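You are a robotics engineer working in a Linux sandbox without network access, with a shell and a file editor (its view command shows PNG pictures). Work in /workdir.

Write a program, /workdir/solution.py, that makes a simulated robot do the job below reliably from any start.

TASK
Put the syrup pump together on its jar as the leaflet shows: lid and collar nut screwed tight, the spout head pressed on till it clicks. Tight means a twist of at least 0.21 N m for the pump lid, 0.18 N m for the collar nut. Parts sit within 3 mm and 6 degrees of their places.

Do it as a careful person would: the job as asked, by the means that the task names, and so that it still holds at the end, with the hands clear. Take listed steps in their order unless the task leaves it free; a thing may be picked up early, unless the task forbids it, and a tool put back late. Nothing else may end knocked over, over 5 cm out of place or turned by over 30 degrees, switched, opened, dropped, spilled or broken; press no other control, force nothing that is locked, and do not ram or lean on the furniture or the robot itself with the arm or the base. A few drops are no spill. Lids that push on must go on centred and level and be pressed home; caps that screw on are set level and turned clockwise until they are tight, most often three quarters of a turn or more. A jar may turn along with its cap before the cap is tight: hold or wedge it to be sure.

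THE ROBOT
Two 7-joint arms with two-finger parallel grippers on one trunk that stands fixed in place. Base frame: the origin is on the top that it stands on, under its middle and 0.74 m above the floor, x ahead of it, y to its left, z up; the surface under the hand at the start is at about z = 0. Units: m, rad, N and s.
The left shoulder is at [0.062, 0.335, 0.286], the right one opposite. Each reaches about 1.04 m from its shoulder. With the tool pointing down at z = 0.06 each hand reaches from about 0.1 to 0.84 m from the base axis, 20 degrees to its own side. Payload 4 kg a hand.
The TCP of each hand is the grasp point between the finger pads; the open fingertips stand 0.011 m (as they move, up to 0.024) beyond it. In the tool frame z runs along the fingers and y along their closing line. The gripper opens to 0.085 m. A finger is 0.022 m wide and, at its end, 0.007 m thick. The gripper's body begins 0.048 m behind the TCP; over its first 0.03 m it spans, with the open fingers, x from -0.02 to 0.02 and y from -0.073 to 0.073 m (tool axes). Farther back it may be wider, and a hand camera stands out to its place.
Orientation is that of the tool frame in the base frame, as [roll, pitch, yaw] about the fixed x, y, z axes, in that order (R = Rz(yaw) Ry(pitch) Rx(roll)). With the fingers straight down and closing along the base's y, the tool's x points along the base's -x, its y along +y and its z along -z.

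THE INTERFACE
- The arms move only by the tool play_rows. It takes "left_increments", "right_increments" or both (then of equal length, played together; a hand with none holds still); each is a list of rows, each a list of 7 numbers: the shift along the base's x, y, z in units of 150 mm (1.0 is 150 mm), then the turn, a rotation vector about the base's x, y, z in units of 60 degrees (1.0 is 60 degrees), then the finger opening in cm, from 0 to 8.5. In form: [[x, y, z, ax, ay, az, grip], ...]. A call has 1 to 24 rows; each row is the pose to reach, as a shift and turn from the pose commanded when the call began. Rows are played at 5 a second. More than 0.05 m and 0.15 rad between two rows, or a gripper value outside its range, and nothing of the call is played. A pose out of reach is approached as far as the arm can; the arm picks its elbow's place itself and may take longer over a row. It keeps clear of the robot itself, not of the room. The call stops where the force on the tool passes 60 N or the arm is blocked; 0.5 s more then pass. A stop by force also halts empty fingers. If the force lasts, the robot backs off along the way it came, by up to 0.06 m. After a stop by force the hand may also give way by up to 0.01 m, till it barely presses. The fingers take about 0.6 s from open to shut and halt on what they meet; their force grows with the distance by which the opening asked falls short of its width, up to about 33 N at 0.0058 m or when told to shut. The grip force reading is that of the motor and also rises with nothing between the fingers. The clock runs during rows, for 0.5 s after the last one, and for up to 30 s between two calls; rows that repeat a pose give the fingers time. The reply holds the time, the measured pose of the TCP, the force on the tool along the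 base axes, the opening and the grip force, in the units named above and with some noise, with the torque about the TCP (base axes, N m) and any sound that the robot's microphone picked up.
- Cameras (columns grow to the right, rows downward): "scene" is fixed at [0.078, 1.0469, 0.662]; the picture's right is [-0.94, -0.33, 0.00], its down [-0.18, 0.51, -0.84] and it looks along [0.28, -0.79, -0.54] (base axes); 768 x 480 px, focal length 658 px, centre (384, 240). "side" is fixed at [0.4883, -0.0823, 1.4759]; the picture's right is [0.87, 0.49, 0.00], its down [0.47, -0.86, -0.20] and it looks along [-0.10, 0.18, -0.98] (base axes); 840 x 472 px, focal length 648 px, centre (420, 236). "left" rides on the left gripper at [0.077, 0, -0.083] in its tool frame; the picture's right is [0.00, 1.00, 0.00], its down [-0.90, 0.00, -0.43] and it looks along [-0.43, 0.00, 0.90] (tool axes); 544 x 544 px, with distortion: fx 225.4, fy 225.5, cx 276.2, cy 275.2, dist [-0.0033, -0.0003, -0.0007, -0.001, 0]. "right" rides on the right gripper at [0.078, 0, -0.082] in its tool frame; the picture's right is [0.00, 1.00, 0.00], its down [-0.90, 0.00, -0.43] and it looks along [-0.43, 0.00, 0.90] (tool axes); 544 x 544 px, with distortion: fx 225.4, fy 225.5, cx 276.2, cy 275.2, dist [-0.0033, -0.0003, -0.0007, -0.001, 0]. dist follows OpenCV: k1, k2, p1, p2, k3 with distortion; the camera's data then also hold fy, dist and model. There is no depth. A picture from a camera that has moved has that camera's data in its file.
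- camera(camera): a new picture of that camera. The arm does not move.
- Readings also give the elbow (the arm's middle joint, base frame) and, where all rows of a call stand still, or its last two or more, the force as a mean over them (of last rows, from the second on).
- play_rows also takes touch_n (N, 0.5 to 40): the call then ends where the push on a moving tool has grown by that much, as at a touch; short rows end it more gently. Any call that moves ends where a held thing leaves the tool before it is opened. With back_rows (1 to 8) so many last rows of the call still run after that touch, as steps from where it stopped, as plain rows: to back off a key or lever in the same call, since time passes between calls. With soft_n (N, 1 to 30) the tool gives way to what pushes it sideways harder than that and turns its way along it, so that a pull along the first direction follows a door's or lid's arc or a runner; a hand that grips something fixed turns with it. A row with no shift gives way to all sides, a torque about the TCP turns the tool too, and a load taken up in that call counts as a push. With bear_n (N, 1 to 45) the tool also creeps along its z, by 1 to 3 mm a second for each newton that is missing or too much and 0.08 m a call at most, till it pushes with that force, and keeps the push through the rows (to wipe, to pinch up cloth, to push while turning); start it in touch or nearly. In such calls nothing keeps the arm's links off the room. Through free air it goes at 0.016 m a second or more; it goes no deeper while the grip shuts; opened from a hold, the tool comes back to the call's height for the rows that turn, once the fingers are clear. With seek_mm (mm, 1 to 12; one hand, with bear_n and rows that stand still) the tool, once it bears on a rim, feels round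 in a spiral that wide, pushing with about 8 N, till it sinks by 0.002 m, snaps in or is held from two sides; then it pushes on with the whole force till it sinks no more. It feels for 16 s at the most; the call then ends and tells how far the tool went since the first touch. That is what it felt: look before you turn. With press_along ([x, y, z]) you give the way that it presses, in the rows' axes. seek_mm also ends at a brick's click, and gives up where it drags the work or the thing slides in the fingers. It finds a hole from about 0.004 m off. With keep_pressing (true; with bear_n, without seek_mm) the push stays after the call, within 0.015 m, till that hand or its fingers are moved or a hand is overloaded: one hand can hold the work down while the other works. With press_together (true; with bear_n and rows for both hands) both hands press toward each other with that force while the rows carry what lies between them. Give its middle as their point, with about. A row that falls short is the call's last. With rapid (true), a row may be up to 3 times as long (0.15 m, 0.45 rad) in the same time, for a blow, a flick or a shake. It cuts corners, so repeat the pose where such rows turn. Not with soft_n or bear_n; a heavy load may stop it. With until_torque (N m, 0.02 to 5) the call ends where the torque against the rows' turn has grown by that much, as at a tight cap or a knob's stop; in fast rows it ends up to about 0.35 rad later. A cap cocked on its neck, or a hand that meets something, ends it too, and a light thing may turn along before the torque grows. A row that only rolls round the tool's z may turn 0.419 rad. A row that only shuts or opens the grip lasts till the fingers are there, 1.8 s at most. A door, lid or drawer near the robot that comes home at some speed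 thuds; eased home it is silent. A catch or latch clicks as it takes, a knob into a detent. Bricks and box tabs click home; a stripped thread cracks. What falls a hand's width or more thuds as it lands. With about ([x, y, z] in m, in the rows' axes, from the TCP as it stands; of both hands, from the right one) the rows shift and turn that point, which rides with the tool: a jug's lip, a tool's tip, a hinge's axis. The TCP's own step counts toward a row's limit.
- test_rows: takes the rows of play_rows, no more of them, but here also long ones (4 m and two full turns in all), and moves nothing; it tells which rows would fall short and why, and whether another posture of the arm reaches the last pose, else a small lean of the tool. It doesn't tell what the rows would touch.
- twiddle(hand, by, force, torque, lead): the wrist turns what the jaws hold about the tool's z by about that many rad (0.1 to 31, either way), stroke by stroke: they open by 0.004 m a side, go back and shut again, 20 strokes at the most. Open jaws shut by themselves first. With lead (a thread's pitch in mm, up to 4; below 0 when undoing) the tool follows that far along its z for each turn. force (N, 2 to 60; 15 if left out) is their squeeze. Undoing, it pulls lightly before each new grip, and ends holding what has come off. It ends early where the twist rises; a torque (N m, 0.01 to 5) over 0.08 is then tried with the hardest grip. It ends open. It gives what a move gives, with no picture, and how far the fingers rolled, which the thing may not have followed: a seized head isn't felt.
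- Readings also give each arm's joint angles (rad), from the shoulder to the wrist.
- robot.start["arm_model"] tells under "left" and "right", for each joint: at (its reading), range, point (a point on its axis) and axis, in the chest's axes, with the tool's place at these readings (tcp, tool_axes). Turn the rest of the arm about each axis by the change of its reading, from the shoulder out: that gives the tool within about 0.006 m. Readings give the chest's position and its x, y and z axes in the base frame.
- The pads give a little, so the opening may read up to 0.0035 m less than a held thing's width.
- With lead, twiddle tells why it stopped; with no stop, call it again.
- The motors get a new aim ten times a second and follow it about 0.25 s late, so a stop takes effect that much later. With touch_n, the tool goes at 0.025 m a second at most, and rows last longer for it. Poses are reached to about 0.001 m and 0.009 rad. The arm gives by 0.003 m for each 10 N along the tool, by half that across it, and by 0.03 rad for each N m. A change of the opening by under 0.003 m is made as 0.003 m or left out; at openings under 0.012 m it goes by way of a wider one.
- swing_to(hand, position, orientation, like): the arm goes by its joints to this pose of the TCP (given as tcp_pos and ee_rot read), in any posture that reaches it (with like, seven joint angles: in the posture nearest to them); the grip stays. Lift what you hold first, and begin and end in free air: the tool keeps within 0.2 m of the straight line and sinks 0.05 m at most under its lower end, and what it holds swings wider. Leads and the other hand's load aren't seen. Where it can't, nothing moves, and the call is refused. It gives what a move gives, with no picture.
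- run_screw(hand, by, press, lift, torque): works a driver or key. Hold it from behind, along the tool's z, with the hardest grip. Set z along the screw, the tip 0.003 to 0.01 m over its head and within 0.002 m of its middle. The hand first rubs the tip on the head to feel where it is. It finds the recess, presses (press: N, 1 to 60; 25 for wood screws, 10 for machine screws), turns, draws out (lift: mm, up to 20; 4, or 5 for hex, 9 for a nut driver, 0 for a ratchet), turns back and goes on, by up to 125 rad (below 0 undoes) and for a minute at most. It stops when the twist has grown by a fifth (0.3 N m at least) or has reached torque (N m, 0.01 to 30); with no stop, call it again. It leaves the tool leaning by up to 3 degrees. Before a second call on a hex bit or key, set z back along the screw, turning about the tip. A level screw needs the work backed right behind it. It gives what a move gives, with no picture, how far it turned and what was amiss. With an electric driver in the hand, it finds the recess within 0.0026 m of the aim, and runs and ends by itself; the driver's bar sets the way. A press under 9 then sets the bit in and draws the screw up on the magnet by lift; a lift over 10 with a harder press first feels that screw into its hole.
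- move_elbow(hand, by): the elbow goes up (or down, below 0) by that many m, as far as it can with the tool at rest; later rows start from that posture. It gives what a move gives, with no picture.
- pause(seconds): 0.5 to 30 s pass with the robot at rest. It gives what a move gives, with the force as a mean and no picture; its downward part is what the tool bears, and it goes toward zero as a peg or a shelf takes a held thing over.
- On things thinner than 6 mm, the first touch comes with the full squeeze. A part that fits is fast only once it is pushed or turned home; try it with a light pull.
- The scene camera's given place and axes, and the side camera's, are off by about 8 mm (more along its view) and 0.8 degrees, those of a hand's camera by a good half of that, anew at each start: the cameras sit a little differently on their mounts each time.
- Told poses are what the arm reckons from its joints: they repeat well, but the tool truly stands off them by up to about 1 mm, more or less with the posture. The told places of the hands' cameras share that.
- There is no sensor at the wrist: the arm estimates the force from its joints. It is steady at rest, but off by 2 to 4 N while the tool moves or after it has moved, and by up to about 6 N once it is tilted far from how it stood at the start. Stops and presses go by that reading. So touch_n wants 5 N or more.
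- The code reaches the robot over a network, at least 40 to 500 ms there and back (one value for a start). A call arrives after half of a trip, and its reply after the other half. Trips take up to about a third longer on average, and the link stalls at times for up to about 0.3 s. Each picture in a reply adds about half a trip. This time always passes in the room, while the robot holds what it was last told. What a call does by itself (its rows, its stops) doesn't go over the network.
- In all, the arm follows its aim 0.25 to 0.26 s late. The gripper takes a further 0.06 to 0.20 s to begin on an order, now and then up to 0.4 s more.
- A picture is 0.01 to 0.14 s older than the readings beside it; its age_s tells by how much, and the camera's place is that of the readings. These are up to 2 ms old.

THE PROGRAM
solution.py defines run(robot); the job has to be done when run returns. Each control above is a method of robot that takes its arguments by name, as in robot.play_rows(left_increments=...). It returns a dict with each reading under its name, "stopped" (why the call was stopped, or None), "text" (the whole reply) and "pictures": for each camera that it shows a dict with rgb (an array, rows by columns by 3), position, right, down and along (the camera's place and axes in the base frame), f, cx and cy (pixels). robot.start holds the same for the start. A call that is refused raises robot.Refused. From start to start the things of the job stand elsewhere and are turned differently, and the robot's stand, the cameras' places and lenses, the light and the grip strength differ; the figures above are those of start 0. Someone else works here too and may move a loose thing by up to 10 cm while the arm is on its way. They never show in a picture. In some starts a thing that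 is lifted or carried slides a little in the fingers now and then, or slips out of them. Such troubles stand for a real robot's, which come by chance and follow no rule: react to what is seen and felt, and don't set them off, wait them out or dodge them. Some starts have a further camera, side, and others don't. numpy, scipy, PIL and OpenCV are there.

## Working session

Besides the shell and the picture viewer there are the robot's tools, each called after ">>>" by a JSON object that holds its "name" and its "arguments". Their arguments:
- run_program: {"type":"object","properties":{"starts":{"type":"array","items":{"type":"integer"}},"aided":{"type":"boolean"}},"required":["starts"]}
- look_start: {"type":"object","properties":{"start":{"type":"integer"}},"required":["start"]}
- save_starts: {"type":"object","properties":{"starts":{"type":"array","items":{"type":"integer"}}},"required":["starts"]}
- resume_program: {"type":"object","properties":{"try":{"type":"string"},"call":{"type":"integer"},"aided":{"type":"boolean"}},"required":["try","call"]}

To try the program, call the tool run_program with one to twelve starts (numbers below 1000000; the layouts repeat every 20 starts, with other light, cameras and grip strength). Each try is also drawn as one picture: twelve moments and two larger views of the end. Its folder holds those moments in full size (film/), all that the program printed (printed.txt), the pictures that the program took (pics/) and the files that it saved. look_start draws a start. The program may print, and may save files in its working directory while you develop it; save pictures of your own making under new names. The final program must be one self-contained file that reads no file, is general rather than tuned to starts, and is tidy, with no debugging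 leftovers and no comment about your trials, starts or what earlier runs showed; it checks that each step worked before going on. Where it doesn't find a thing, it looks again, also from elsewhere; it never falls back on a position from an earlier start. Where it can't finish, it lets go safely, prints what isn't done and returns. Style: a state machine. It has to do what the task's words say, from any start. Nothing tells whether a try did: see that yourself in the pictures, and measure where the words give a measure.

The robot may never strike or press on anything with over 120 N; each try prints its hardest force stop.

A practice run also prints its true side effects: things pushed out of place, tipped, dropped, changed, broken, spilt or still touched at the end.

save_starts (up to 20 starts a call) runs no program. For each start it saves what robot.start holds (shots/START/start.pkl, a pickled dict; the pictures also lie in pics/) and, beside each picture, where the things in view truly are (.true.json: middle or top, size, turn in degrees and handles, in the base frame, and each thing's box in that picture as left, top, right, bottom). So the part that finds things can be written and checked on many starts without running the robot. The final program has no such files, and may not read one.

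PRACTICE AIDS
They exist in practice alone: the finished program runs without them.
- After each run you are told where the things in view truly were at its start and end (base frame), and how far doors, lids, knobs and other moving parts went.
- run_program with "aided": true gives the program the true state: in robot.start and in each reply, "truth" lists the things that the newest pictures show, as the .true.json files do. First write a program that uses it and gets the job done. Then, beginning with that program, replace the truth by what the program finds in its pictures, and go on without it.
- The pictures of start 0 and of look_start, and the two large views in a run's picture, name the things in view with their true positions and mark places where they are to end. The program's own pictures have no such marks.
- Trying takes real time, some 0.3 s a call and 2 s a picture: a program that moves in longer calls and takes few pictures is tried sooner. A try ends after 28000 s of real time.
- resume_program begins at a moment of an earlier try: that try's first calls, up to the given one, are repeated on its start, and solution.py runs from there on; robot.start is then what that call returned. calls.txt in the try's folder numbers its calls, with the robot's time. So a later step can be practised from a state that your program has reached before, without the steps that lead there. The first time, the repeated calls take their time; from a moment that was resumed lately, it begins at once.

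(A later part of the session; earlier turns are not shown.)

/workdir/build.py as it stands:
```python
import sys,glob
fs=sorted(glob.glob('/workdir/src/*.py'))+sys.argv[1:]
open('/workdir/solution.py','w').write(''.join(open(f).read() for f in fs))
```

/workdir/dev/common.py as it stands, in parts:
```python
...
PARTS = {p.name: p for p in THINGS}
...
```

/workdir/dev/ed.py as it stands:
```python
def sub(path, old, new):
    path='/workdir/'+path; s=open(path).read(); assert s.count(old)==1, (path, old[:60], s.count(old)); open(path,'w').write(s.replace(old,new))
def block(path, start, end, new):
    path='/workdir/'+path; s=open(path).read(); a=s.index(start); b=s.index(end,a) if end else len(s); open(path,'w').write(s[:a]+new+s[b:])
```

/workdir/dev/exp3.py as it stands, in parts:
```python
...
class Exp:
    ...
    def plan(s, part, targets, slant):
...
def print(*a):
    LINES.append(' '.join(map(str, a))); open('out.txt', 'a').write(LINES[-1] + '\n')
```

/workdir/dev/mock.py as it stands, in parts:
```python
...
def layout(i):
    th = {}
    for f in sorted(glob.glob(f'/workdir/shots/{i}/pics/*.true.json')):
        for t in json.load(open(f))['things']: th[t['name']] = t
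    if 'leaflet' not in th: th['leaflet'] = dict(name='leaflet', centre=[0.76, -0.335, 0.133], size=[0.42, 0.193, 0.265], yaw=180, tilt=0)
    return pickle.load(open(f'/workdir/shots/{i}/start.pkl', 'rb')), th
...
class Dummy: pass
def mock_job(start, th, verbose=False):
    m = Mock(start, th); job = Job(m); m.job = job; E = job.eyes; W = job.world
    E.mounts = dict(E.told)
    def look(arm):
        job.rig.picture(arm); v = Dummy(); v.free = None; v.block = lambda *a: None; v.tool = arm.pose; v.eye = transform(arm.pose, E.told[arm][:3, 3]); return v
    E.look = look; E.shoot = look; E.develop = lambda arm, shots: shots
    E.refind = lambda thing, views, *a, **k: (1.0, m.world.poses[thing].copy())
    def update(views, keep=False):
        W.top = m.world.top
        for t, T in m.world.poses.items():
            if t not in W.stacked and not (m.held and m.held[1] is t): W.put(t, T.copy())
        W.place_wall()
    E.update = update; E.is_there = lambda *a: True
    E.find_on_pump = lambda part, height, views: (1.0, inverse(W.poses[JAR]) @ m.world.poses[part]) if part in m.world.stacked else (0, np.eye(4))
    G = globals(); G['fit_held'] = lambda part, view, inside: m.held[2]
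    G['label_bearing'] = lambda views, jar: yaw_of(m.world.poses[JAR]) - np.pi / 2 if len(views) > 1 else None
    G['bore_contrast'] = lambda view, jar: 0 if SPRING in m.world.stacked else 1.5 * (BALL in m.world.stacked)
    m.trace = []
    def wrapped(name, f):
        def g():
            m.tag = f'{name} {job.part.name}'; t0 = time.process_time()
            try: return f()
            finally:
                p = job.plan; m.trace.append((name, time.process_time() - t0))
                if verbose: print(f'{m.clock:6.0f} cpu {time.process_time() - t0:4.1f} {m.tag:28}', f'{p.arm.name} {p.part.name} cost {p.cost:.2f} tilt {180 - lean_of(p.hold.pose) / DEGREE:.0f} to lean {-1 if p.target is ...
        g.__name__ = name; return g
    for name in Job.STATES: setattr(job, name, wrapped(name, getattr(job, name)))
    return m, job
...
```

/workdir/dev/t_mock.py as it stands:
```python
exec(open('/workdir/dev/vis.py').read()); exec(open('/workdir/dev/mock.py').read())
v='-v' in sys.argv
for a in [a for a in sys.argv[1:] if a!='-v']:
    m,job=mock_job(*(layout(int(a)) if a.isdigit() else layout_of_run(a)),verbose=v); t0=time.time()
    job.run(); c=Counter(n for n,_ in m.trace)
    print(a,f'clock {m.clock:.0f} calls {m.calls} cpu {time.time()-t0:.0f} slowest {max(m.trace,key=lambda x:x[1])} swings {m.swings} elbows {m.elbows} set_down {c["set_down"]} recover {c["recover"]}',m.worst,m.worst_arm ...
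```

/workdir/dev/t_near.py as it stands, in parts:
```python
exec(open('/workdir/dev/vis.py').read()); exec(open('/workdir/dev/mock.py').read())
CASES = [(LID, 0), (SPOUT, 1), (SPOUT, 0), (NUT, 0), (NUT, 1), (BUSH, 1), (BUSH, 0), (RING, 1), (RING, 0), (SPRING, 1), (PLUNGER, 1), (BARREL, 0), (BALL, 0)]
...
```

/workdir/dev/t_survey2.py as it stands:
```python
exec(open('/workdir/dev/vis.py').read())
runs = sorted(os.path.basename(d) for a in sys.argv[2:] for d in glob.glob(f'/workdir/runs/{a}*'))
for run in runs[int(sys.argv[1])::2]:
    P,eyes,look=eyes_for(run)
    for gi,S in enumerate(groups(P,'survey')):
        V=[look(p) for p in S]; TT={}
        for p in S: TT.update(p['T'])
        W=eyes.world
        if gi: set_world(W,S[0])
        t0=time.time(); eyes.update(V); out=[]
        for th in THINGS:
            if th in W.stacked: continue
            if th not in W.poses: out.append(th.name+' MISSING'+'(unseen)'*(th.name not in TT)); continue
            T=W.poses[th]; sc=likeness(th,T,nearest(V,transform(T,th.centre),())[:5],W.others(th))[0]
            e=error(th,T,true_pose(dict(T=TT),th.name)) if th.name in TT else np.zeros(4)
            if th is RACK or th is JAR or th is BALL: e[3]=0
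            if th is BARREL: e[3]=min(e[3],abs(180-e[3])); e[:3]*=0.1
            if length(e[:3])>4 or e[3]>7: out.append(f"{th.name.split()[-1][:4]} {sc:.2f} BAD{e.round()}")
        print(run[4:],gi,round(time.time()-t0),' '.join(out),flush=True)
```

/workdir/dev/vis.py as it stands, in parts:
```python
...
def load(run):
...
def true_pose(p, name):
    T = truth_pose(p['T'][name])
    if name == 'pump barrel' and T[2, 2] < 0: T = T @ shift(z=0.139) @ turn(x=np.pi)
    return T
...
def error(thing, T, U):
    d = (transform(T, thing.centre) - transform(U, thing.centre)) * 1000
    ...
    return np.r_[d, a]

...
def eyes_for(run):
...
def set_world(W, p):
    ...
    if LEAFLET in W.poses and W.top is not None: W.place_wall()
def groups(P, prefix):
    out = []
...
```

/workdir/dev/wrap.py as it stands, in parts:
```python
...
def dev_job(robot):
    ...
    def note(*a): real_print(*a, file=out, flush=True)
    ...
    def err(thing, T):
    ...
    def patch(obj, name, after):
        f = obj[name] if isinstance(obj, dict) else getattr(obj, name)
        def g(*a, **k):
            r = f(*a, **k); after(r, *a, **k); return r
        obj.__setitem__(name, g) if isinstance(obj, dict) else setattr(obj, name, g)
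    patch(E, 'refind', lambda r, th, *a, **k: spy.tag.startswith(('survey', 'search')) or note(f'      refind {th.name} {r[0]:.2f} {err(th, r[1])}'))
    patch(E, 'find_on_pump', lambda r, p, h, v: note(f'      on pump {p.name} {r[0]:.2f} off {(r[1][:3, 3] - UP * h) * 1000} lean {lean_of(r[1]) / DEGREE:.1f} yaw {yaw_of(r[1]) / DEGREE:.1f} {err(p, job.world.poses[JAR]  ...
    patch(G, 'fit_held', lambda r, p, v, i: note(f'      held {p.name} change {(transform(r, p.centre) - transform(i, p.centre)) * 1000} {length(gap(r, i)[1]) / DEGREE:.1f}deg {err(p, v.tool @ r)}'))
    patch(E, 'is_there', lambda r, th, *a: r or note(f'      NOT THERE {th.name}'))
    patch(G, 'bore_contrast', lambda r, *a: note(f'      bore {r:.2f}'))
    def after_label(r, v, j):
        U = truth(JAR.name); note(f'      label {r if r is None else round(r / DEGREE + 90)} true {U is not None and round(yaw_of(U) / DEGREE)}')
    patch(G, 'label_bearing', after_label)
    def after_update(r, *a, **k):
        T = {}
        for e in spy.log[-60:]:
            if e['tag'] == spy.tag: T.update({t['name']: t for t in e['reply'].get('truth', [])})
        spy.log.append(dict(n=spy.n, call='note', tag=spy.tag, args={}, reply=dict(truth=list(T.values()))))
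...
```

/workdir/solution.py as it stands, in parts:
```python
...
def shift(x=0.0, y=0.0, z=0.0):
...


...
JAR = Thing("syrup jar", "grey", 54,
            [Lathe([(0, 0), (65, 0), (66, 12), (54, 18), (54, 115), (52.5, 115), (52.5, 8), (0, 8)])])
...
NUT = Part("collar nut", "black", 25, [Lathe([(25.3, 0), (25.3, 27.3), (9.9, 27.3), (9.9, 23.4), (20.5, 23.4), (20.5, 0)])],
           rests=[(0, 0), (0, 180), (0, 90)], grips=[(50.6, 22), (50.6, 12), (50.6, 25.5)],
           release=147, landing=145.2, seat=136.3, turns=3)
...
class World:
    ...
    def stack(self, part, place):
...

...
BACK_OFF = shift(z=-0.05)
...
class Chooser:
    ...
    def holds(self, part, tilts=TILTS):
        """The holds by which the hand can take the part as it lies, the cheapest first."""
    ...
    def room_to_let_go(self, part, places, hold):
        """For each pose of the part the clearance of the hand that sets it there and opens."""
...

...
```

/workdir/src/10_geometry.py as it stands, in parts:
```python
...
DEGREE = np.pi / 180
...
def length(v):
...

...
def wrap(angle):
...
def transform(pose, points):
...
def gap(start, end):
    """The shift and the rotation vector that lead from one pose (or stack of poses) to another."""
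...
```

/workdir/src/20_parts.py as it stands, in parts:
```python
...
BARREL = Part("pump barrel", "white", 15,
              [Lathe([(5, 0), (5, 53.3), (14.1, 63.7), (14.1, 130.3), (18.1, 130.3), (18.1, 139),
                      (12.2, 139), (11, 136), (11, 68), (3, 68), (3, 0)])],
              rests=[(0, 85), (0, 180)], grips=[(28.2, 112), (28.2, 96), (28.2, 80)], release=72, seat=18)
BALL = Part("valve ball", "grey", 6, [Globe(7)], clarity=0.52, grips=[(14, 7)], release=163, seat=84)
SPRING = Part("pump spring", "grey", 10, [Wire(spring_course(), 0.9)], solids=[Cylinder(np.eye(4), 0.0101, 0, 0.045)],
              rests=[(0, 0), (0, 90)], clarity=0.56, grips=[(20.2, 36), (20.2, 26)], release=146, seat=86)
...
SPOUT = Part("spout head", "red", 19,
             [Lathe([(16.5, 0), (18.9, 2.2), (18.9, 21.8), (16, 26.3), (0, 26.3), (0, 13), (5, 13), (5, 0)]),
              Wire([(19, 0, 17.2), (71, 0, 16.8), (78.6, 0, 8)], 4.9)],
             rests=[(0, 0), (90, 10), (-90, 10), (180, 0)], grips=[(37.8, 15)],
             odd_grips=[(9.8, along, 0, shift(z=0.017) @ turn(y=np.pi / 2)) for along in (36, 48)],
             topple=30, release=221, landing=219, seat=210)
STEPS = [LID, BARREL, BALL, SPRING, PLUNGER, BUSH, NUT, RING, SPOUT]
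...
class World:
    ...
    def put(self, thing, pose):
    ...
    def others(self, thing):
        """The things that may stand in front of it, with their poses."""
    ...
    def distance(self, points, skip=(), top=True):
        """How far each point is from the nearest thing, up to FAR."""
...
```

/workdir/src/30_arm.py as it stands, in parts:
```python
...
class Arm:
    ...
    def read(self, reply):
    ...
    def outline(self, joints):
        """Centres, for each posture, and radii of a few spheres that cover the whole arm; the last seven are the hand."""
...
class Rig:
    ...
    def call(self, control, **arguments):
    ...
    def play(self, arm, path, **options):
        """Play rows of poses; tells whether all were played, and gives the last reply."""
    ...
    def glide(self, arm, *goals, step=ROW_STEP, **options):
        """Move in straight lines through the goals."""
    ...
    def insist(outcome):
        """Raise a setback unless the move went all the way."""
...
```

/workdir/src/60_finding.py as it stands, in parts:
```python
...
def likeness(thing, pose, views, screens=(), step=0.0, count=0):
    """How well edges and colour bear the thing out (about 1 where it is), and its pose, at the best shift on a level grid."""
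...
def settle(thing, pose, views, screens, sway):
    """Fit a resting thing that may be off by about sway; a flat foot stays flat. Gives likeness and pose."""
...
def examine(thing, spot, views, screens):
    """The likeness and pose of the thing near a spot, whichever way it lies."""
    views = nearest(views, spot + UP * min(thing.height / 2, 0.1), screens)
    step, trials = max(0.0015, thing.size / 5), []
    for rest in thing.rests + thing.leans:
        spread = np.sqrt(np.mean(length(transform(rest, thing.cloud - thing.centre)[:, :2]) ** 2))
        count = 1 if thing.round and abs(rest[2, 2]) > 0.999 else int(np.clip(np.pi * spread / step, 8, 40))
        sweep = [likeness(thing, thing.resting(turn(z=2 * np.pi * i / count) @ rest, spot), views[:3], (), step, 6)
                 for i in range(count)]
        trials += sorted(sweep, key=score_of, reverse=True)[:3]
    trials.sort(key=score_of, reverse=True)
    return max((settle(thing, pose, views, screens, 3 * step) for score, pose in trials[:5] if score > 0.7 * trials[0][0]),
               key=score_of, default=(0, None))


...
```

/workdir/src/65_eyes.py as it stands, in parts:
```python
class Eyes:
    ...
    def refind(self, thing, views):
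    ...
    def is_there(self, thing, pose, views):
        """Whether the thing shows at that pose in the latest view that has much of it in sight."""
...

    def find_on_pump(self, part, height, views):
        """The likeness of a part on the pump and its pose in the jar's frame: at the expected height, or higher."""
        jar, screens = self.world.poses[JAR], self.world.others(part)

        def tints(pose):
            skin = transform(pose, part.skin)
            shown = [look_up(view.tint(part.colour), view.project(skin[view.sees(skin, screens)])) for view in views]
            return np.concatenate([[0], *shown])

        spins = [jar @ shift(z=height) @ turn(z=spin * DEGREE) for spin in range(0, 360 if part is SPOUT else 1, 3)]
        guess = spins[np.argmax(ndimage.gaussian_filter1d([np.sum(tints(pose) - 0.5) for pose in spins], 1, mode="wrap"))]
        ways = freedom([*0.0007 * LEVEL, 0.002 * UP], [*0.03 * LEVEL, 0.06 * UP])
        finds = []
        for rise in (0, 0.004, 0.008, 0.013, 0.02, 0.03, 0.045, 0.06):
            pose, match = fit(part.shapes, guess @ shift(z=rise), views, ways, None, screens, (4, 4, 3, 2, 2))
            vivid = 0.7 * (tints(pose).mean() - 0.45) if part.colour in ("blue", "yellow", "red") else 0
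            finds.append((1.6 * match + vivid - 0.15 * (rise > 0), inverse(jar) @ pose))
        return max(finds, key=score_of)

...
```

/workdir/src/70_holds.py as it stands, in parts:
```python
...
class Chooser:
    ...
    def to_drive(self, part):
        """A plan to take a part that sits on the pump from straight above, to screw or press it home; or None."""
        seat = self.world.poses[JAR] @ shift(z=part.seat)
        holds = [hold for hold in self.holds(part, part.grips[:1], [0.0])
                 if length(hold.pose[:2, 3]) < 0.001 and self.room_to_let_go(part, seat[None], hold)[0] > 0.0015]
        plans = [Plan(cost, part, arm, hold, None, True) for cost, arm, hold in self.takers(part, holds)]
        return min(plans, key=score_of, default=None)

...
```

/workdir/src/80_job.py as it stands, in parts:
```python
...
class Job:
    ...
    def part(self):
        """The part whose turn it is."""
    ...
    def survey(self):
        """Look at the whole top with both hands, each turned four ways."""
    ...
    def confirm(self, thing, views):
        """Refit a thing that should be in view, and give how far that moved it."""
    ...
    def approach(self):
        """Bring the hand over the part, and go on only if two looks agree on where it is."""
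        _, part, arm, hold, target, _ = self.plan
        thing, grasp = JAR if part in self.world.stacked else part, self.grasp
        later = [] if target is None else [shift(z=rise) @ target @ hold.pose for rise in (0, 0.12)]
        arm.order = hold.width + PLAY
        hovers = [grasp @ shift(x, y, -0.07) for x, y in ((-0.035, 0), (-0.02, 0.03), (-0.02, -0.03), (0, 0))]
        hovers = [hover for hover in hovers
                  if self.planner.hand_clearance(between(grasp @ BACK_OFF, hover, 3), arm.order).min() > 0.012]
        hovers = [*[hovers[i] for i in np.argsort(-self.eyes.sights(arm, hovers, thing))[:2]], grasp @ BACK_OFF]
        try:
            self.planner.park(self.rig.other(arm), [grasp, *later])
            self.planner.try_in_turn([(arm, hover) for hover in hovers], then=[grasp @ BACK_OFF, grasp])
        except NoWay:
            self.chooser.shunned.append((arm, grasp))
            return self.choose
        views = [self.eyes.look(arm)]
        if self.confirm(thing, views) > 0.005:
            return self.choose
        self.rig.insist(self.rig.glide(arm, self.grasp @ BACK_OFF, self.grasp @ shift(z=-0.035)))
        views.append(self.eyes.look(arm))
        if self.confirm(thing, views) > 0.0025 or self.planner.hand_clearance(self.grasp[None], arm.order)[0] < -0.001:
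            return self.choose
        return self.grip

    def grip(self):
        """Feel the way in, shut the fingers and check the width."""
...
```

View /workdir/view/s.png

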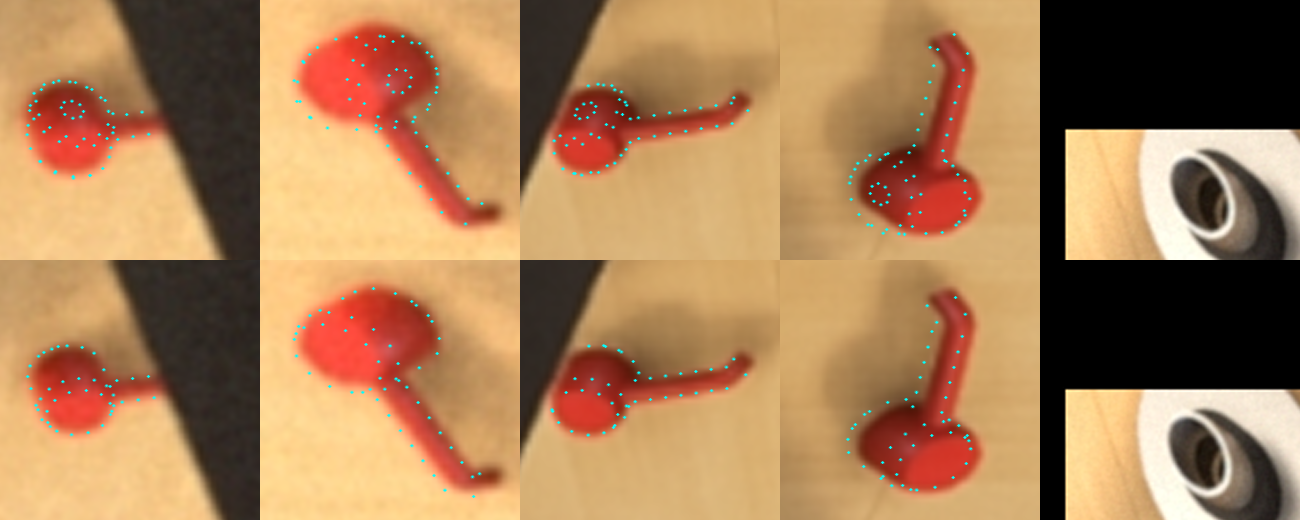

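```bash
cd /workdir && export OMP_NUM_THREADS=1 && cat > dev/t_att.py <<'EOF'
exec(open('/workdir/dev/vis.py').read())
from collections import defaultdict
R=defaultdict(list)
for run in sorted(os.path.basename(d) for a in sys.argv[2:] for d in glob.glob(f'/workdir/runs/{a}*'))[int(sys.argv[1])::2]:
    P,eyes,look=eyes_for(run); W=eyes.world
    for G in groups(P,'approach'):
        p=G[0]; set_world(W,p); name=p['tag'].partition(' ')[2]; th=PARTS[name]
        if th in W.stacked or name not in p['T'] or th is BALL: continue
        U=true_pose(p,name)
        if length(error(th,W.poses[th],U)[:3])>10 and th is not BARREL: continue
        V=[look(p)]; sc,T=eyes.refind(th,V); spot=transform(T,th.centre)*(1,1,0); spot[2]=max(0,transform(T,th.corners)[:,2].min())
        keep=th.rests,th.leans; wrong=[]; t0=time.time()
        for r in keep[0]+keep[1]:
            if length((r-T)[2,2*(th.round or th is SPRING):3])<0.3 and abs(r[2,2]-T[2,2])<0.2: continue
            th.rests,th.leans=[r],[]; s2,T2=examine(th,spot,V,W.others(th))
            if s2 and error(th,T2,T)[3]>15: wrong.append((s2,eyes.is_there(th,T2,V)))
        th.rests,th.leans=keep
        if wrong: R[name].append(f"{sc:.2f}/{max(wrong)[0]:.2f}")
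for n in R: print(n,' '.join(R[n]))
EOF
(python3 dev/t_att.py 0 014 > /tmp/s0.txt &); python3 dev/t_att.py 1 014; sleep 10; cat /tmp/s0.txt
```

```text
pump lid 1.08/0.67 1.07/0.68 1.07/0.59 1.11/0.64 1.09/0.67 1.10/0.65 1.10/0.67
pump barrel 1.09/0.18 1.02/0.55 1.00/0.51 1.11/0.48 1.17/0.42 1.15/0.51 1.14/0.54
pump spring 1.43/0.32 1.24/0.27 1.17/0.80 1.18/0.75 1.05/0.68
pump plunger 0.97/0.62 1.04/0.73 1.15/0.67 1.11/0.77 1.11/0.53
guide bush 1.07/0.90 1.01/0.91 1.06/0.96 1.01/0.91 0.95/0.85 1.06/0.94
collar nut 0.99/0.77 0.84/0.62 1.08/0.89 1.14/0.91 0.95/0.71
portion ring 1.11/0.74 1.08/0.78 1.12/0.74 1.14/0.68 1.09/0.75 1.16/0.67
spout head 0.99/0.86 0.92/0.79 0.99/0.77 1.01/0.90 1.06/0.99 1.08/0.99
pump lid 1.07/0.63 1.07/0.67 1.10/0.71 1.08/0.67 0.98/0.50 1.09/0.67
pump barrel 1.08/0.11 1.17/0.48 1.13/0.22 1.14/0.08 0.88/0.42 1.07/0.49 1.12/0.30
pump spring 1.26/0.90 1.15/0.74 1.21/0.80 1.06/0.72 1.42/0.31 1.17/0.78
pump plunger 1.06/0.65 1.09/0.67 1.02/0.70 0.88/0.81 1.06/0.72 1.05/0.77
guide bush 0.99/0.86 1.02/0.89 1.02/0.90 0.98/0.92 0.96/0.87 1.05/0.90
collar nut 1.00/0.80 1.11/0.87 1.10/0.83 0.96/0.72 0.97/0.79 1.12/0.90
portion ring 1.11/0.79 1.07/0.68 1.11/0.76 1.15/0.67 1.09/0.76 1.10/0.76 1.16/0.71
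spout head 1.08/0.97 1.00/0.83 1.01/0.89 1.11/0.79 1.05/0.91 1.08/1.00 1.03/0.99 1.08/0.99 1.05/0.92
```

```bash
cd /workdir && export OMP_NUM_THREADS=1 && cat > /tmp/e.py <<'EOF'
exec(open('/workdir/dev/ed.py').read())
sub('src/60_finding.py', '''        trials += sorted(sweep, key=score_of, reverse=True)[:3]
    trials.sort(key=score_of, reverse=True)
    return max((settle(thing, pose, views, screens, 3 * step) for score, pose in trials[:5] if score > 0.7 * trials[0][0]),
               key=score_of, default=(0, None))
''', '''        trials += sorted(sweep, key=score_of, reverse=True)[:3]
    best = max(trials, key=score_of)[0]
    finds = [settle(thing, pose, views, screens, 3 * step) for score, pose in trials if score > 0.7 * best]
    return max(finds, key=lambda find: find[0] + 0.03 * (find[1][2, 2] > 0.999), default=(0, None))
''')
sub('src/65_eyes.py', '''    def find_on_pump(self''', '''    def lies_otherwise(self, part, views):
        """Whether a close look shows a loose part in another attitude than was thought; if so, that is noted."""
        pose, screens = self.world.poses[part], self.world.others(part)
        spot = np.r_[transform(pose, part.centre)[:2], max(0, transform(pose, part.corners)[:, 2].min())]
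        score, other = examine(part, spot, views, screens)
        if part is BALL or score < likeness(part, pose, views, screens)[0] + 0.03:
            return False
        turned = length(gap(pose, other)[1]) if part is SPOUT else length(other[:3, 2] - pose[:3, 2])
        if turned > 0.25:
            self.world.put(part, other)
        return turned > 0.25

    def find_on_pump(self''')
sub('src/80_job.py', '''        if self.confirm(thing, views) > 0.005:
            return self.choose
        self.rig.insist(self.rig.glide(arm, self.grasp @ BACK_OFF''', '''        if self.confirm(thing, views) > 0.005 or thing is part and self.eyes.lies_otherwise(part, views):
            return self.choose
        self.rig.insist(self.rig.glide(arm, self.grasp @ BACK_OFF''')
sub('dev/mock.py', "E.is_there = lambda *a: True", "E.is_there = lambda *a: True; E.lies_otherwise = lambda *a: False")
sub('dev/wrap.py', "    patch(G, 'bore_contrast'", "    patch(E, 'lies_otherwise', lambda r, p, v: r and note(f'      LIES OTHERWISE {p.name} {err(p, job.world.poses[p])}'))\n    patch(G, 'bore_contrast'")
EOF
python3 /tmp/e.py; cat > dev/t_att.py <<'EOF'
exec(open('/workdir/dev/vis.py').read())
n=0; tm=Counter()
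for run in sorted(os.path.basename(d) for a in sys.argv[2:] for d in glob.glob(f'/workdir/runs/{a}*'))[int(sys.argv[1])::2]:
    P,eyes,look=eyes_for(run); W=eyes.world
    for G in groups(P,'approach'):
        p=G[0]; set_world(W,p); name=p['tag'].partition(' ')[2]; th=PARTS[name]
        if th in W.stacked or name not in p['T'] or th is BALL: continue
        U=true_pose(p,name)
        V=[look(p)]; sc,T=eyes.refind(th,V)
        if not eyes.is_there(th,T,V): continue
        W.put(th,T); n+=1; t0=time.time(); r=eyes.lies_otherwise(th,V); tm[name]=max(tm[name],round(time.time()-t0,1))
        if r or error(th,T,U)[3]>10 and th is not BARREL: print(run,name,r,error(th,T,U),error(th,W.poses[th],U))
print(n,dict(tm))
EOF
(python3 dev/t_att.py 0 013 014 > /tmp/s0.txt; timeout 400 python3 dev/t_survey2.py 0 013 014 >> /tmp/s0.txt ) & python3 dev/t_att.py 1 013 014;  timeout 400 python3 dev/t_survey2.py 1 013 014 | grep "BAD\|MISS"; wait; grep "BAD\|MISS\|{\|True\|False" /tmp/s0.txt
```

```text
97 {'pump lid': 0.5, 'pump barrel': 0.3, 'pump spring': 0.2, 'pump plunger': 0.2, 'guide bush': 0.2, 'collar nut': 0.1, 'portion ring': 0.1, 'spout head': 0.6}
start80 1 19 lid 0.75 BAD[-125.  433.   -6.  164.]
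013_start63 pump plunger False [ 46.16 -61.39   1.2  173.96] [ 46.16 -61.39   1.2  173.96]
013_start63 pump plunger False [ 69.56 -39.06  -1.17 174.39] [ 69.56 -39.06  -1.17 174.39]
96 {'pump lid': 0.6, 'pump barrel': 0.2, 'pump spring': 0.2, 'pump plunger': 0.2, 'guide bush': 0.2, 'collar nut': 0.2, 'portion ring': 0.1, 'spout head': 0.5}
start63 1 7 plun 1.53 BAD[ 47. -60.   0. 175.]
start63 2 7 plun 1.53 BAD[ 67. -38.   1. 175.]
start73 0 17 lid 0.84 BAD[ 7.  4. -1.  2.] head 0.95 BAD[ 1.  5. -0.  2.] spri 1.09 BAD[ 1. -4. -1.  0.]
start73 1 8 head 0.98 BAD[ 0.  5. -0.  2.]
start73 2 10 head 0.75 BAD[3. 6. 0. 8.]
start73 3 9 head 0.77 BAD[4. 6. 0. 7.]
start73 4 10 head 0.76 BAD[3. 6. 0. 8.]
start73 5 9 head 0.78 BAD[4. 6. 0. 7.]
```

```bash
cd /workdir && export OMP_NUM_THREADS=1 && cat > dev/drop.py <<'EOF'


# ---- practice: let parts go on the way, to try the recovery
_plain_dev_job = dev_job
def dev_job(robot):
    job = _plain_dev_job(robot); rig = job.rig; play = rig.play
    rng = np.random.default_rng(int(robot.start['pictures']['left']['rgb'].sum()))
    weights = np.array([3, 2, 0.7, 2, 2, 3, 3, 1.5, 3]); todo = set(rng.choice(9, DROPS, replace=False, p=weights / weights.sum()))
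    def dropping(arm, path, **options):
        if job.spy.tag.startswith('align') and len(arm.load) and len(path) > 4 and not options and STEPS.index(job.plan.part) in todo:
            todo.discard(STEPS.index(job.plan.part)); k = int(rng.integers(1, min(len(path), 20) - 1))
            offset, rotation = gap(arm.aim, np.asarray(path[:k + 2]))
            grips = [0] * k + [min(8.5, 100 * arm.opening + 1.2)] * 2
            rig.call('play_rows', **{arm.name + '_increments': np.column_stack([offset / 0.15, rotation / (60 * DEGREE), grips]).tolist()})
            arm.aim, arm.aim_readings = arm.pose, 0
            reply = play(arm, [arm.aim] * 2)[1]
            note(f'      PRACTICE DROP {job.plan.part.name} row {k}/{len(path)} at {arm.pose[:3, 3] * 1000}')
            return False, dict(reply, stopped='practice drop')
        return play(arm, path, **options)
    rig.play = dropping
    return job
DROPS = 2
MAX_SETBACKS = 5
EOF
sed -i 's/> 1200:/> 1500:/' dev/wrap.py; for i in 2 7; do python3 dev/t_mock.py $i 2>&1 | cut -c1-330 & done; wait; python3 build.py dev/common.py dev/wrap.py dev/drop.py
```

```text
choose: no hand can take the collar nut as it lies
choose: no hand can take the collar nut as it lies
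choose: no hand can take the collar nut as it lies
choose: no hand can take the collar nut as it lies
choose: no hand can take the collar nut as it lies
choose: no hand can take the collar nut as it lies
choose: no hand can take the collar nut as it lies
choose: no hand can take the collar nut as it lies
choose: no hand can take the collar nut as it lies
not done: collar nut, portion ring, spout head
7 clock 748 calls 442 cpu 36 slowest ('choose', 2.130717821000001) swings 0 elbows 0 set_down 0 recover 8 (0.0005, 'insert pump spring') (0.0476, 'check pump barrel') carry rows 141 mean 0.123 max 0.24 lsw 0
choose: no hand can take the collar nut as it lies
choose: no hand can take the collar nut as it lies
choose: no hand can take the collar nut as it lies
choose: no hand can take the collar nut as it lies
choose: no hand can take the collar nut as it lies
choose: no hand can take the collar nut as it lies
choose: no hand can take the collar nut as it lies
choose: no hand can take the collar nut as it lies
choose: no hand can take the collar nut as it lies
not done: collar nut, portion ring, spout head
2 clock 730 calls 441 cpu 38 slowest ('survey', 2.367276564000001) swings 1 elbows 0 set_down 0 recover 8 (0.0005, 'insert pump spring') (-0.0193, 'survey pump lid') carry rows 99 mean 0.153 max 0.25 lsw 0
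```

```bash
cd /workdir && export OMP_NUM_THREADS=1 && cat > /tmp/t.py <<'EOF'
exec(open('/workdir/dev/vis.py').read()); exec(open('/workdir/dev/mock.py').read())
m, job = mock_job(*layout(2)); W = m.world; print(W.top, W.walls)
for p in STEPS[:7]:
    W.stack(p, shift(z=p.landing if p is NUT else p.seat))
job.eyes.update([]); job.world.stacked = dict(W.stacked)
C=job.chooser; H=C.holds(NUT,NUT.grips[:1],[0.0]); print(len(H))
seat=W.poses[JAR]@shift(z=NUT.seat)
for h in H[:60:8]: print(h.cost,h.pose[:3,3],C.room_to_let_go(NUT,seat[None],h))
EOF
python3 /tmp/t.py; git status 2>/dev/null | head -1; grep -n "def to_drive" -A12 solution.py | head -0; grep -n "def holds" -A24 runs/014_start73/../../runs/014_start73/solution.py 2>/dev/null; ls runs/014_start73
```

```text
[[-0.15 -0.45]
 [ 1.05  0.45]] [(array([-0., -1., -0.]), np.float64(0.44))]
168
2.3996156522589726e-33 [0.   0.   0.03] [-0.01]
2.3996156522589736e-33 [-0.   -0.    0.03] [-0.01]
2.3996156522589736e-33 [0.   0.   0.03] [-0.01]
0.1 [-0.    0.    0.03] [-0.]
0.1 [ 0.   -0.    0.03] [-0.]
0.1 [0.   0.   0.03] [-0.]
0.3 [-0.    0.    0.04] [-0.]
0.3 [ 0.   -0.    0.04] [-0.]
1421:    def holds(self, part, tilts=TILTS):
1422-        """The holds by which the hand can take the part as it lies, the cheapest first."""
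1423-        pose, clearance, holds = self.world.poses[part], self.planner.hand_clearance, []
1424-        spins = SPINS if abs(pose[2, 2]) > 0.9 else np.arctan2(pose[2, 1], pose[2, 0]) + LEVEL_SPINS
1425-        spun = np.array([turn(z=spin) for spin in spins])
1426-        for rank, (width, height) in enumerate(part.grips):
1427-            tilted = np.array([shift(z=height) @ POINT_DOWN @ turn(y=tilt) for tilt in tilts])
1428-            on_pads = np.array([shift(aside, 0, depth - tip_depth(width)) for depth, aside, _ in PAD_SPOTS])
1429-            poses = (spun[:, None, None] @ tilted[:, None] @ on_pads).reshape(-1, 4, 4)
1430-            spin, tilt, spot = np.unravel_index(np.arange(len(poses)), (len(spins), len(tilts), len(PAD_SPOTS)))
1431-            tools = pose @ poses
1432-            good = np.flatnonzero(tools[:, 2, 2] < -0.1)
1433-            for opening, move in [(width + 0.003, np.eye(4)), *[(width + PLAY, shift(z=-back)) for back in (0, 0.012, 0.028, 0.05)]]:
1434-                good = good[clearance(tools[good] @ move, opening) > 0.0007]
1435-            good = good[clearance(shift(z=0.02) @ tools[good], width, skip=[part]) > 0.0007]
1436-            room = clearance(tools[good], width + PLAY, skip=[part, *self.world.stacked], top=False)
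1437-            costs = (0.4 * rank + np.array(PAD_SPOTS)[spot[good], 2] + 80 * np.maximum(0, 0.012 - room)
1438-                     + slant_of(tools[good]) ** 2 + 4 * np.abs(tools[good, 2, 1]) * (len(spins) < len(SPINS)))
1439-            holds += [Hold(cost, poses[i], width, spins[spin[i]], tilts[tilt[i]]) for cost, i in zip(costs, good)]
1440-        return sorted(holds, key=score_of)
1441-
1442-    def room_to_let_go(self, part, places, hold):
1443-        """For each pose of the part the clearance of the hand that sets it there and opens."""
1444-        tools = places @ hold.pose
1445-        return np.min([self.planner.hand_clearance(tools @ shift(z=-back), hold.width + wider, skip=[part])
calls.txt
film
film.png
log.pkl
out.txt
pics
printed.txt
solution.py
```

```bash
cd /workdir && grep -n "def to_drive" -A12 runs/014_start73/solution.py; grep -n "^NUT = " -A3 runs/014_start73/solution.py; grep -n "^LID = " -A5 runs/014_start73/solution.py; grep -n "def to_build" -A12 runs/014_start73/solution.py
```

```text
1543:    def to_drive(self, part):
1544-        """A plan to take a part that sits on the pump from straight above, to screw or press it home."""
1545-        seat = self.world.poses[JAR] @ shift(z=part.seat)
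1546-        holds = [hold for hold in self.holds(part, [0.0]) if hold.width == part.grips[0, 0] and length(hold.pose[:2, 3]) < 0.001
1547-                 and self.room_to_let_go(part, seat[None], hold)[0] > 0.0015]
1548-        cost, arm, hold = min(self.takers(part, holds), key=score_of, default=(None, None, None))
1549-        if arm is None:
1550-            raise Setback(f"no hand can reach the {part.name} from above")
1551-        return Plan(cost, part, arm, hold, None, True)
1552-
1553-    def to_set_down(self, plan, inside):
1554-        """The plan changed to set the held part down in the open, or None."""
1555-        hold = plan.hold._replace(pose=inverse(inside))
375:NUT = Part("collar nut", "black", 25, [Lathe([(25.3, 0), (25.3, 27.3), (9.9, 27.3), (9.9, 23.4), (20.5, 23.4), (20.5, 0)])],
376-           rests=[(0, 0), (0, 180), (0, 90)], grips=[(50.6, 22), (50.6, 12), (50.6, 25.5)],
377-           release=147, landing=145.2, seat=136.3, turns=3)
378-RING = Part("portion ring", "yellow", 12, [Lathe([(11.8, 0), (11.8, 16.2), (5.4, 16.2), (5.4, 0)])],
357:LID = Part("pump lid", "grey", 58,
358-           [Lathe([(57, 0), (58, 13.3), (25.8, 13.3), (25.8, 27.3), (18.1, 27.3), (18.1, 43.3),
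359-                   (15.2, 43.3), (15.2, 11), (55, 11), (55, 0)])],
360-           rests=[(0, 0), (0, 180), (0, 143)], clarity=0.82, grips=[(51.6, 21), (36.2, 36)],
361-           release=113, landing=111, seat=105, turns=1.5)
362-BARREL = Part("pump barrel", "white", 15,
1523:    def to_build(self, part):
1524-        """A plan that builds the part in; else one that moves it, or a neighbour in its way, into the open."""
1525-        holds, seats = self.holds(part), self.seats(part)
1526-        steepest = {SPOUT: 0.3, LID: 0.55, NUT: 0.55}.get(part, 1.7)
1527-        plan = self.transfer(part, [hold for hold in holds if abs(hold.tilt) < steepest], lambda hold: seats,
1528-                             self.world.pump().height + 0.03 - part.release, True)
1529-        if plan and plan.cost > AWKWARD and part not in self.staged:
1530-            staging = self.staging(part, holds)
1531-            plan = staging if staging and staging.cost < plan.cost - 2.5 else plan
1532-        centre = transform(self.world.poses[part], part.centre)
1533-        gaps = {other: length(transform(pose, other.cloud) - centre).min() for other, pose in self.world.poses.items()
1534-                if other in STEPS and other not in (part, *self.world.stacked)}
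1535-        for other in [part, *sorted((other for other in gaps if gaps[other] < 0.09), key=gaps.get)]:
```

```bash
cd /workdir && export OMP_NUM_THREADS=1 && cat > /tmp/e.py <<'EOF'
exec(open('/workdir/dev/ed.py').read())
sub('src/70_holds.py', '''        holds = [hold for hold in self.holds(part, part.grips[:1], [0.0])
''', '''        holds = [hold for hold in self.holds(part, [grip for grip in part.grips if grip.width == part.grips[0].width], [0.0])
''')
EOF
python3 /tmp/e.py; cat > /tmp/t.py <<'EOF'
exec(open('/workdir/dev/vis.py').read()); exec(open('/workdir/dev/mock.py').read())
m, job = mock_job(*layout(2)); W = m.world; w=m.watch
def watch(n):
    b=m.worst_arm; w(n)
    if m.worst_arm!=b:
        a=m.arms[n]; c,r=a.outline(m.q[n][None]); print(n,m.T[n][:3,3],m.q[n],m.worst_arm,(W.distance(c[0,2:-7])-r[2:-7]), c[0,5])
m.watch=watch
job.survey()
EOF
python3 /tmp/t.py | tail -5; python3 - <<'EOF'
import pickle
for i in (1,2,3,12):
    s=pickle.load(open(f'/workdir/shots/{i}/start.pkl','rb')); print(i,s['right_joint angles'],s['right_elbow'],s['right_tcp_pos'])
EOF
```

```text
right [ 0.48 -0.21  0.25] [-0.24  0.56 -0.94  1.53  0.53  1.39  2.4 ] (-0.0193, 'survey pump lid') [ 0.03  0.02  0.   -0.02  0.05  0.09  0.09  0.08  0.09  0.09] [ 0.27 -0.39  0.64]
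1 [-0.48, 0.487, -1.031, 1.515, 0.422, 1.377, 2.562] [0.2259, -0.4262, 0.6601] [0.4823, -0.2511, 0.2936]
2 [-0.344, 0.565, -0.979, 1.508, 0.478, 1.321, 2.461] [0.266, -0.4121, 0.644] [0.4993, -0.2151, 0.2597]
3 [-0.122, 0.328, -0.766, 1.494, 0.229, 1.412, 2.487] [0.189, -0.353, 0.686] [0.4318, -0.1583, 0.3277]
12 [-0.284, 0.278, -0.848, 1.58, 0.211, 1.381, 2.555] [0.164, -0.368, 0.6919] [0.4179, -0.192, 0.3241]
```

```bash
cd /workdir && export OMP_NUM_THREADS=1 && (python3 dev/t_mock.py 0 2 4 6 8 10 12 14 16 18 > /tmp/m0.txt 2>&1 &) ; python3 dev/t_mock.py 1 3 5 7 9 11 13 15 17 19 > /tmp/m1.txt 2>&1; sleep 15; cat /tmp/m0.txt /tmp/m1.txt | grep -v "put together" | sed 's/slowest.*swings \(.\) elbows/sw \1 el/' | cut -c1-200; python3 build.py dev/common.py dev/wrap.py dev/drop.py
```

```text
0 clock 517 calls 318 cpu 25 sw 1 el 0 set_down 0 recover 0 (0.0005, 'insert pump spring') (0.0627, 'insert pump barrel') carry rows 106 mean 0.128 max 0.24 lsw 0
2 clock 534 calls 327 cpu 26 sw 1 el 0 set_down 0 recover 0 (0.0005, 'insert pump spring') (-0.0193, 'survey pump lid') carry rows 134 mean 0.146 max 0.25 lsw 0
4 clock 596 calls 349 cpu 32 sw 0 el 0 set_down 1 recover 0 (0.0009, 'insert pump spring') (0.036, 'approach collar nut') carry rows 323 mean 0.141 max 0.31 lsw 0
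6 clock 551 calls 334 cpu 28 sw 1 el 0 set_down 0 recover 0 (0.0005, 'insert pump spring') (0.0599, 'insert pump barrel') carry rows 141 mean 0.138 max 0.25 lsw 0
8 clock 560 calls 330 cpu 28 sw 1 el 0 set_down 0 recover 0 (0.0005, 'insert pump spring') (0.0406, 'approach pump barrel') carry rows 175 mean 0.186 max 0.30 lsw 0
10 clock 567 calls 349 cpu 28 sw 0 el 0 set_down 1 recover 0 (0.0007, 'insert valve ball') (0.0617, 'set_down pump barrel') carry rows 187 mean 0.126 max 0.25 lsw 0
12 clock 502 calls 318 cpu 30 sw 0 el 1 set_down 0 recover 0 (0.0005, 'insert pump spring') (0.0076, 'survey pump lid') carry rows 111 mean 0.136 max 0.28 lsw 0
14 clock 548 calls 326 cpu 30 sw 0 el 0 set_down 0 recover 0 (0.0007, 'insert valve ball') (0.0611, 'insert pump barrel') carry rows 175 mean 0.140 max 0.25 lsw 0
16 clock 545 calls 327 cpu 28 sw 1 el 0 set_down 0 recover 0 (0.0007, 'insert valve ball') (0.0196, 'approach spout head') carry rows 165 mean 0.183 max 0.30 lsw 0
18 clock 590 calls 347 cpu 34 sw 1 el 0 set_down 1 recover 0 (0.0005, 'insert pump spring') (0.0369, 'approach guide bush') carry rows 294 mean 0.198 max 0.91 lsw 0
1 clock 545 calls 339 cpu 33 sw 0 el 0 set_down 1 recover 0 (0.0007, 'insert valve ball') (-0.0328, 'survey pump lid') carry rows 202 mean 0.139 max 0.25 lsw 0
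3 clock 572 calls 344 cpu 33 sw 1 el 0 set_down 1 recover 0 (0.0005, 'insert pump spring') (0.0166, 'survey pump lid') carry rows 189 mean 0.121 max 0.24 lsw 0
5 clock 529 calls 322 cpu 25 sw 0 el 0 set_down 0 recover 0 (0.0005, 'insert pump spring') (0.0368, 'approach pump barrel') carry rows 191 mean 0.156 max 0.25 lsw 0
7 clock 510 calls 322 cpu 25 sw 0 el 0 set_down 0 recover 0 (0.0005, 'insert pump spring') (0.0476, 'check pump barrel') carry rows 163 mean 0.128 max 0.24 lsw 0
9 clock 537 calls 318 cpu 29 sw 1 el 0 set_down 0 recover 0 (0.0007, 'insert valve ball') (0.0363, 'approach collar nut') carry rows 181 mean 0.129 max 0.24 lsw 0
11 clock 549 calls 328 cpu 29 sw 1 el 0 set_down 0 recover 0 (0.0005, 'insert pump spring') (0.0219, 'approach spout head') carry rows 159 mean 0.125 max 0.24 lsw 0
13 clock 539 calls 332 cpu 28 sw 0 el 0 set_down 0 recover 0 (0.0005, 'insert pump spring') (-0.0073, 'survey pump lid') carry rows 114 mean 0.128 max 0.24 lsw 0
15 clock 579 calls 357 cpu 36 sw 0 el 0 set_down 2 recover 0 (0.0005, 'insert pump spring') (0.0449, 'set_down pump barrel') carry rows 285 mean 0.153 max 0.63 lsw 0
17 clock 550 calls 345 cpu 31 sw 0 el 0 set_down 1 recover 0 (0.0007, 'insert valve ball') (0.0619, 'insert pump barrel') carry rows 202 mean 0.149 max 0.30 lsw 0
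19 clock 528 calls 322 cpu 28 sw 1 el 0 set_down 0 recover 0 (0.0005, 'insert pump spring') (0.0158, 'approach spout head') carry rows 133 mean 0.159 max 0.30 lsw 0
```

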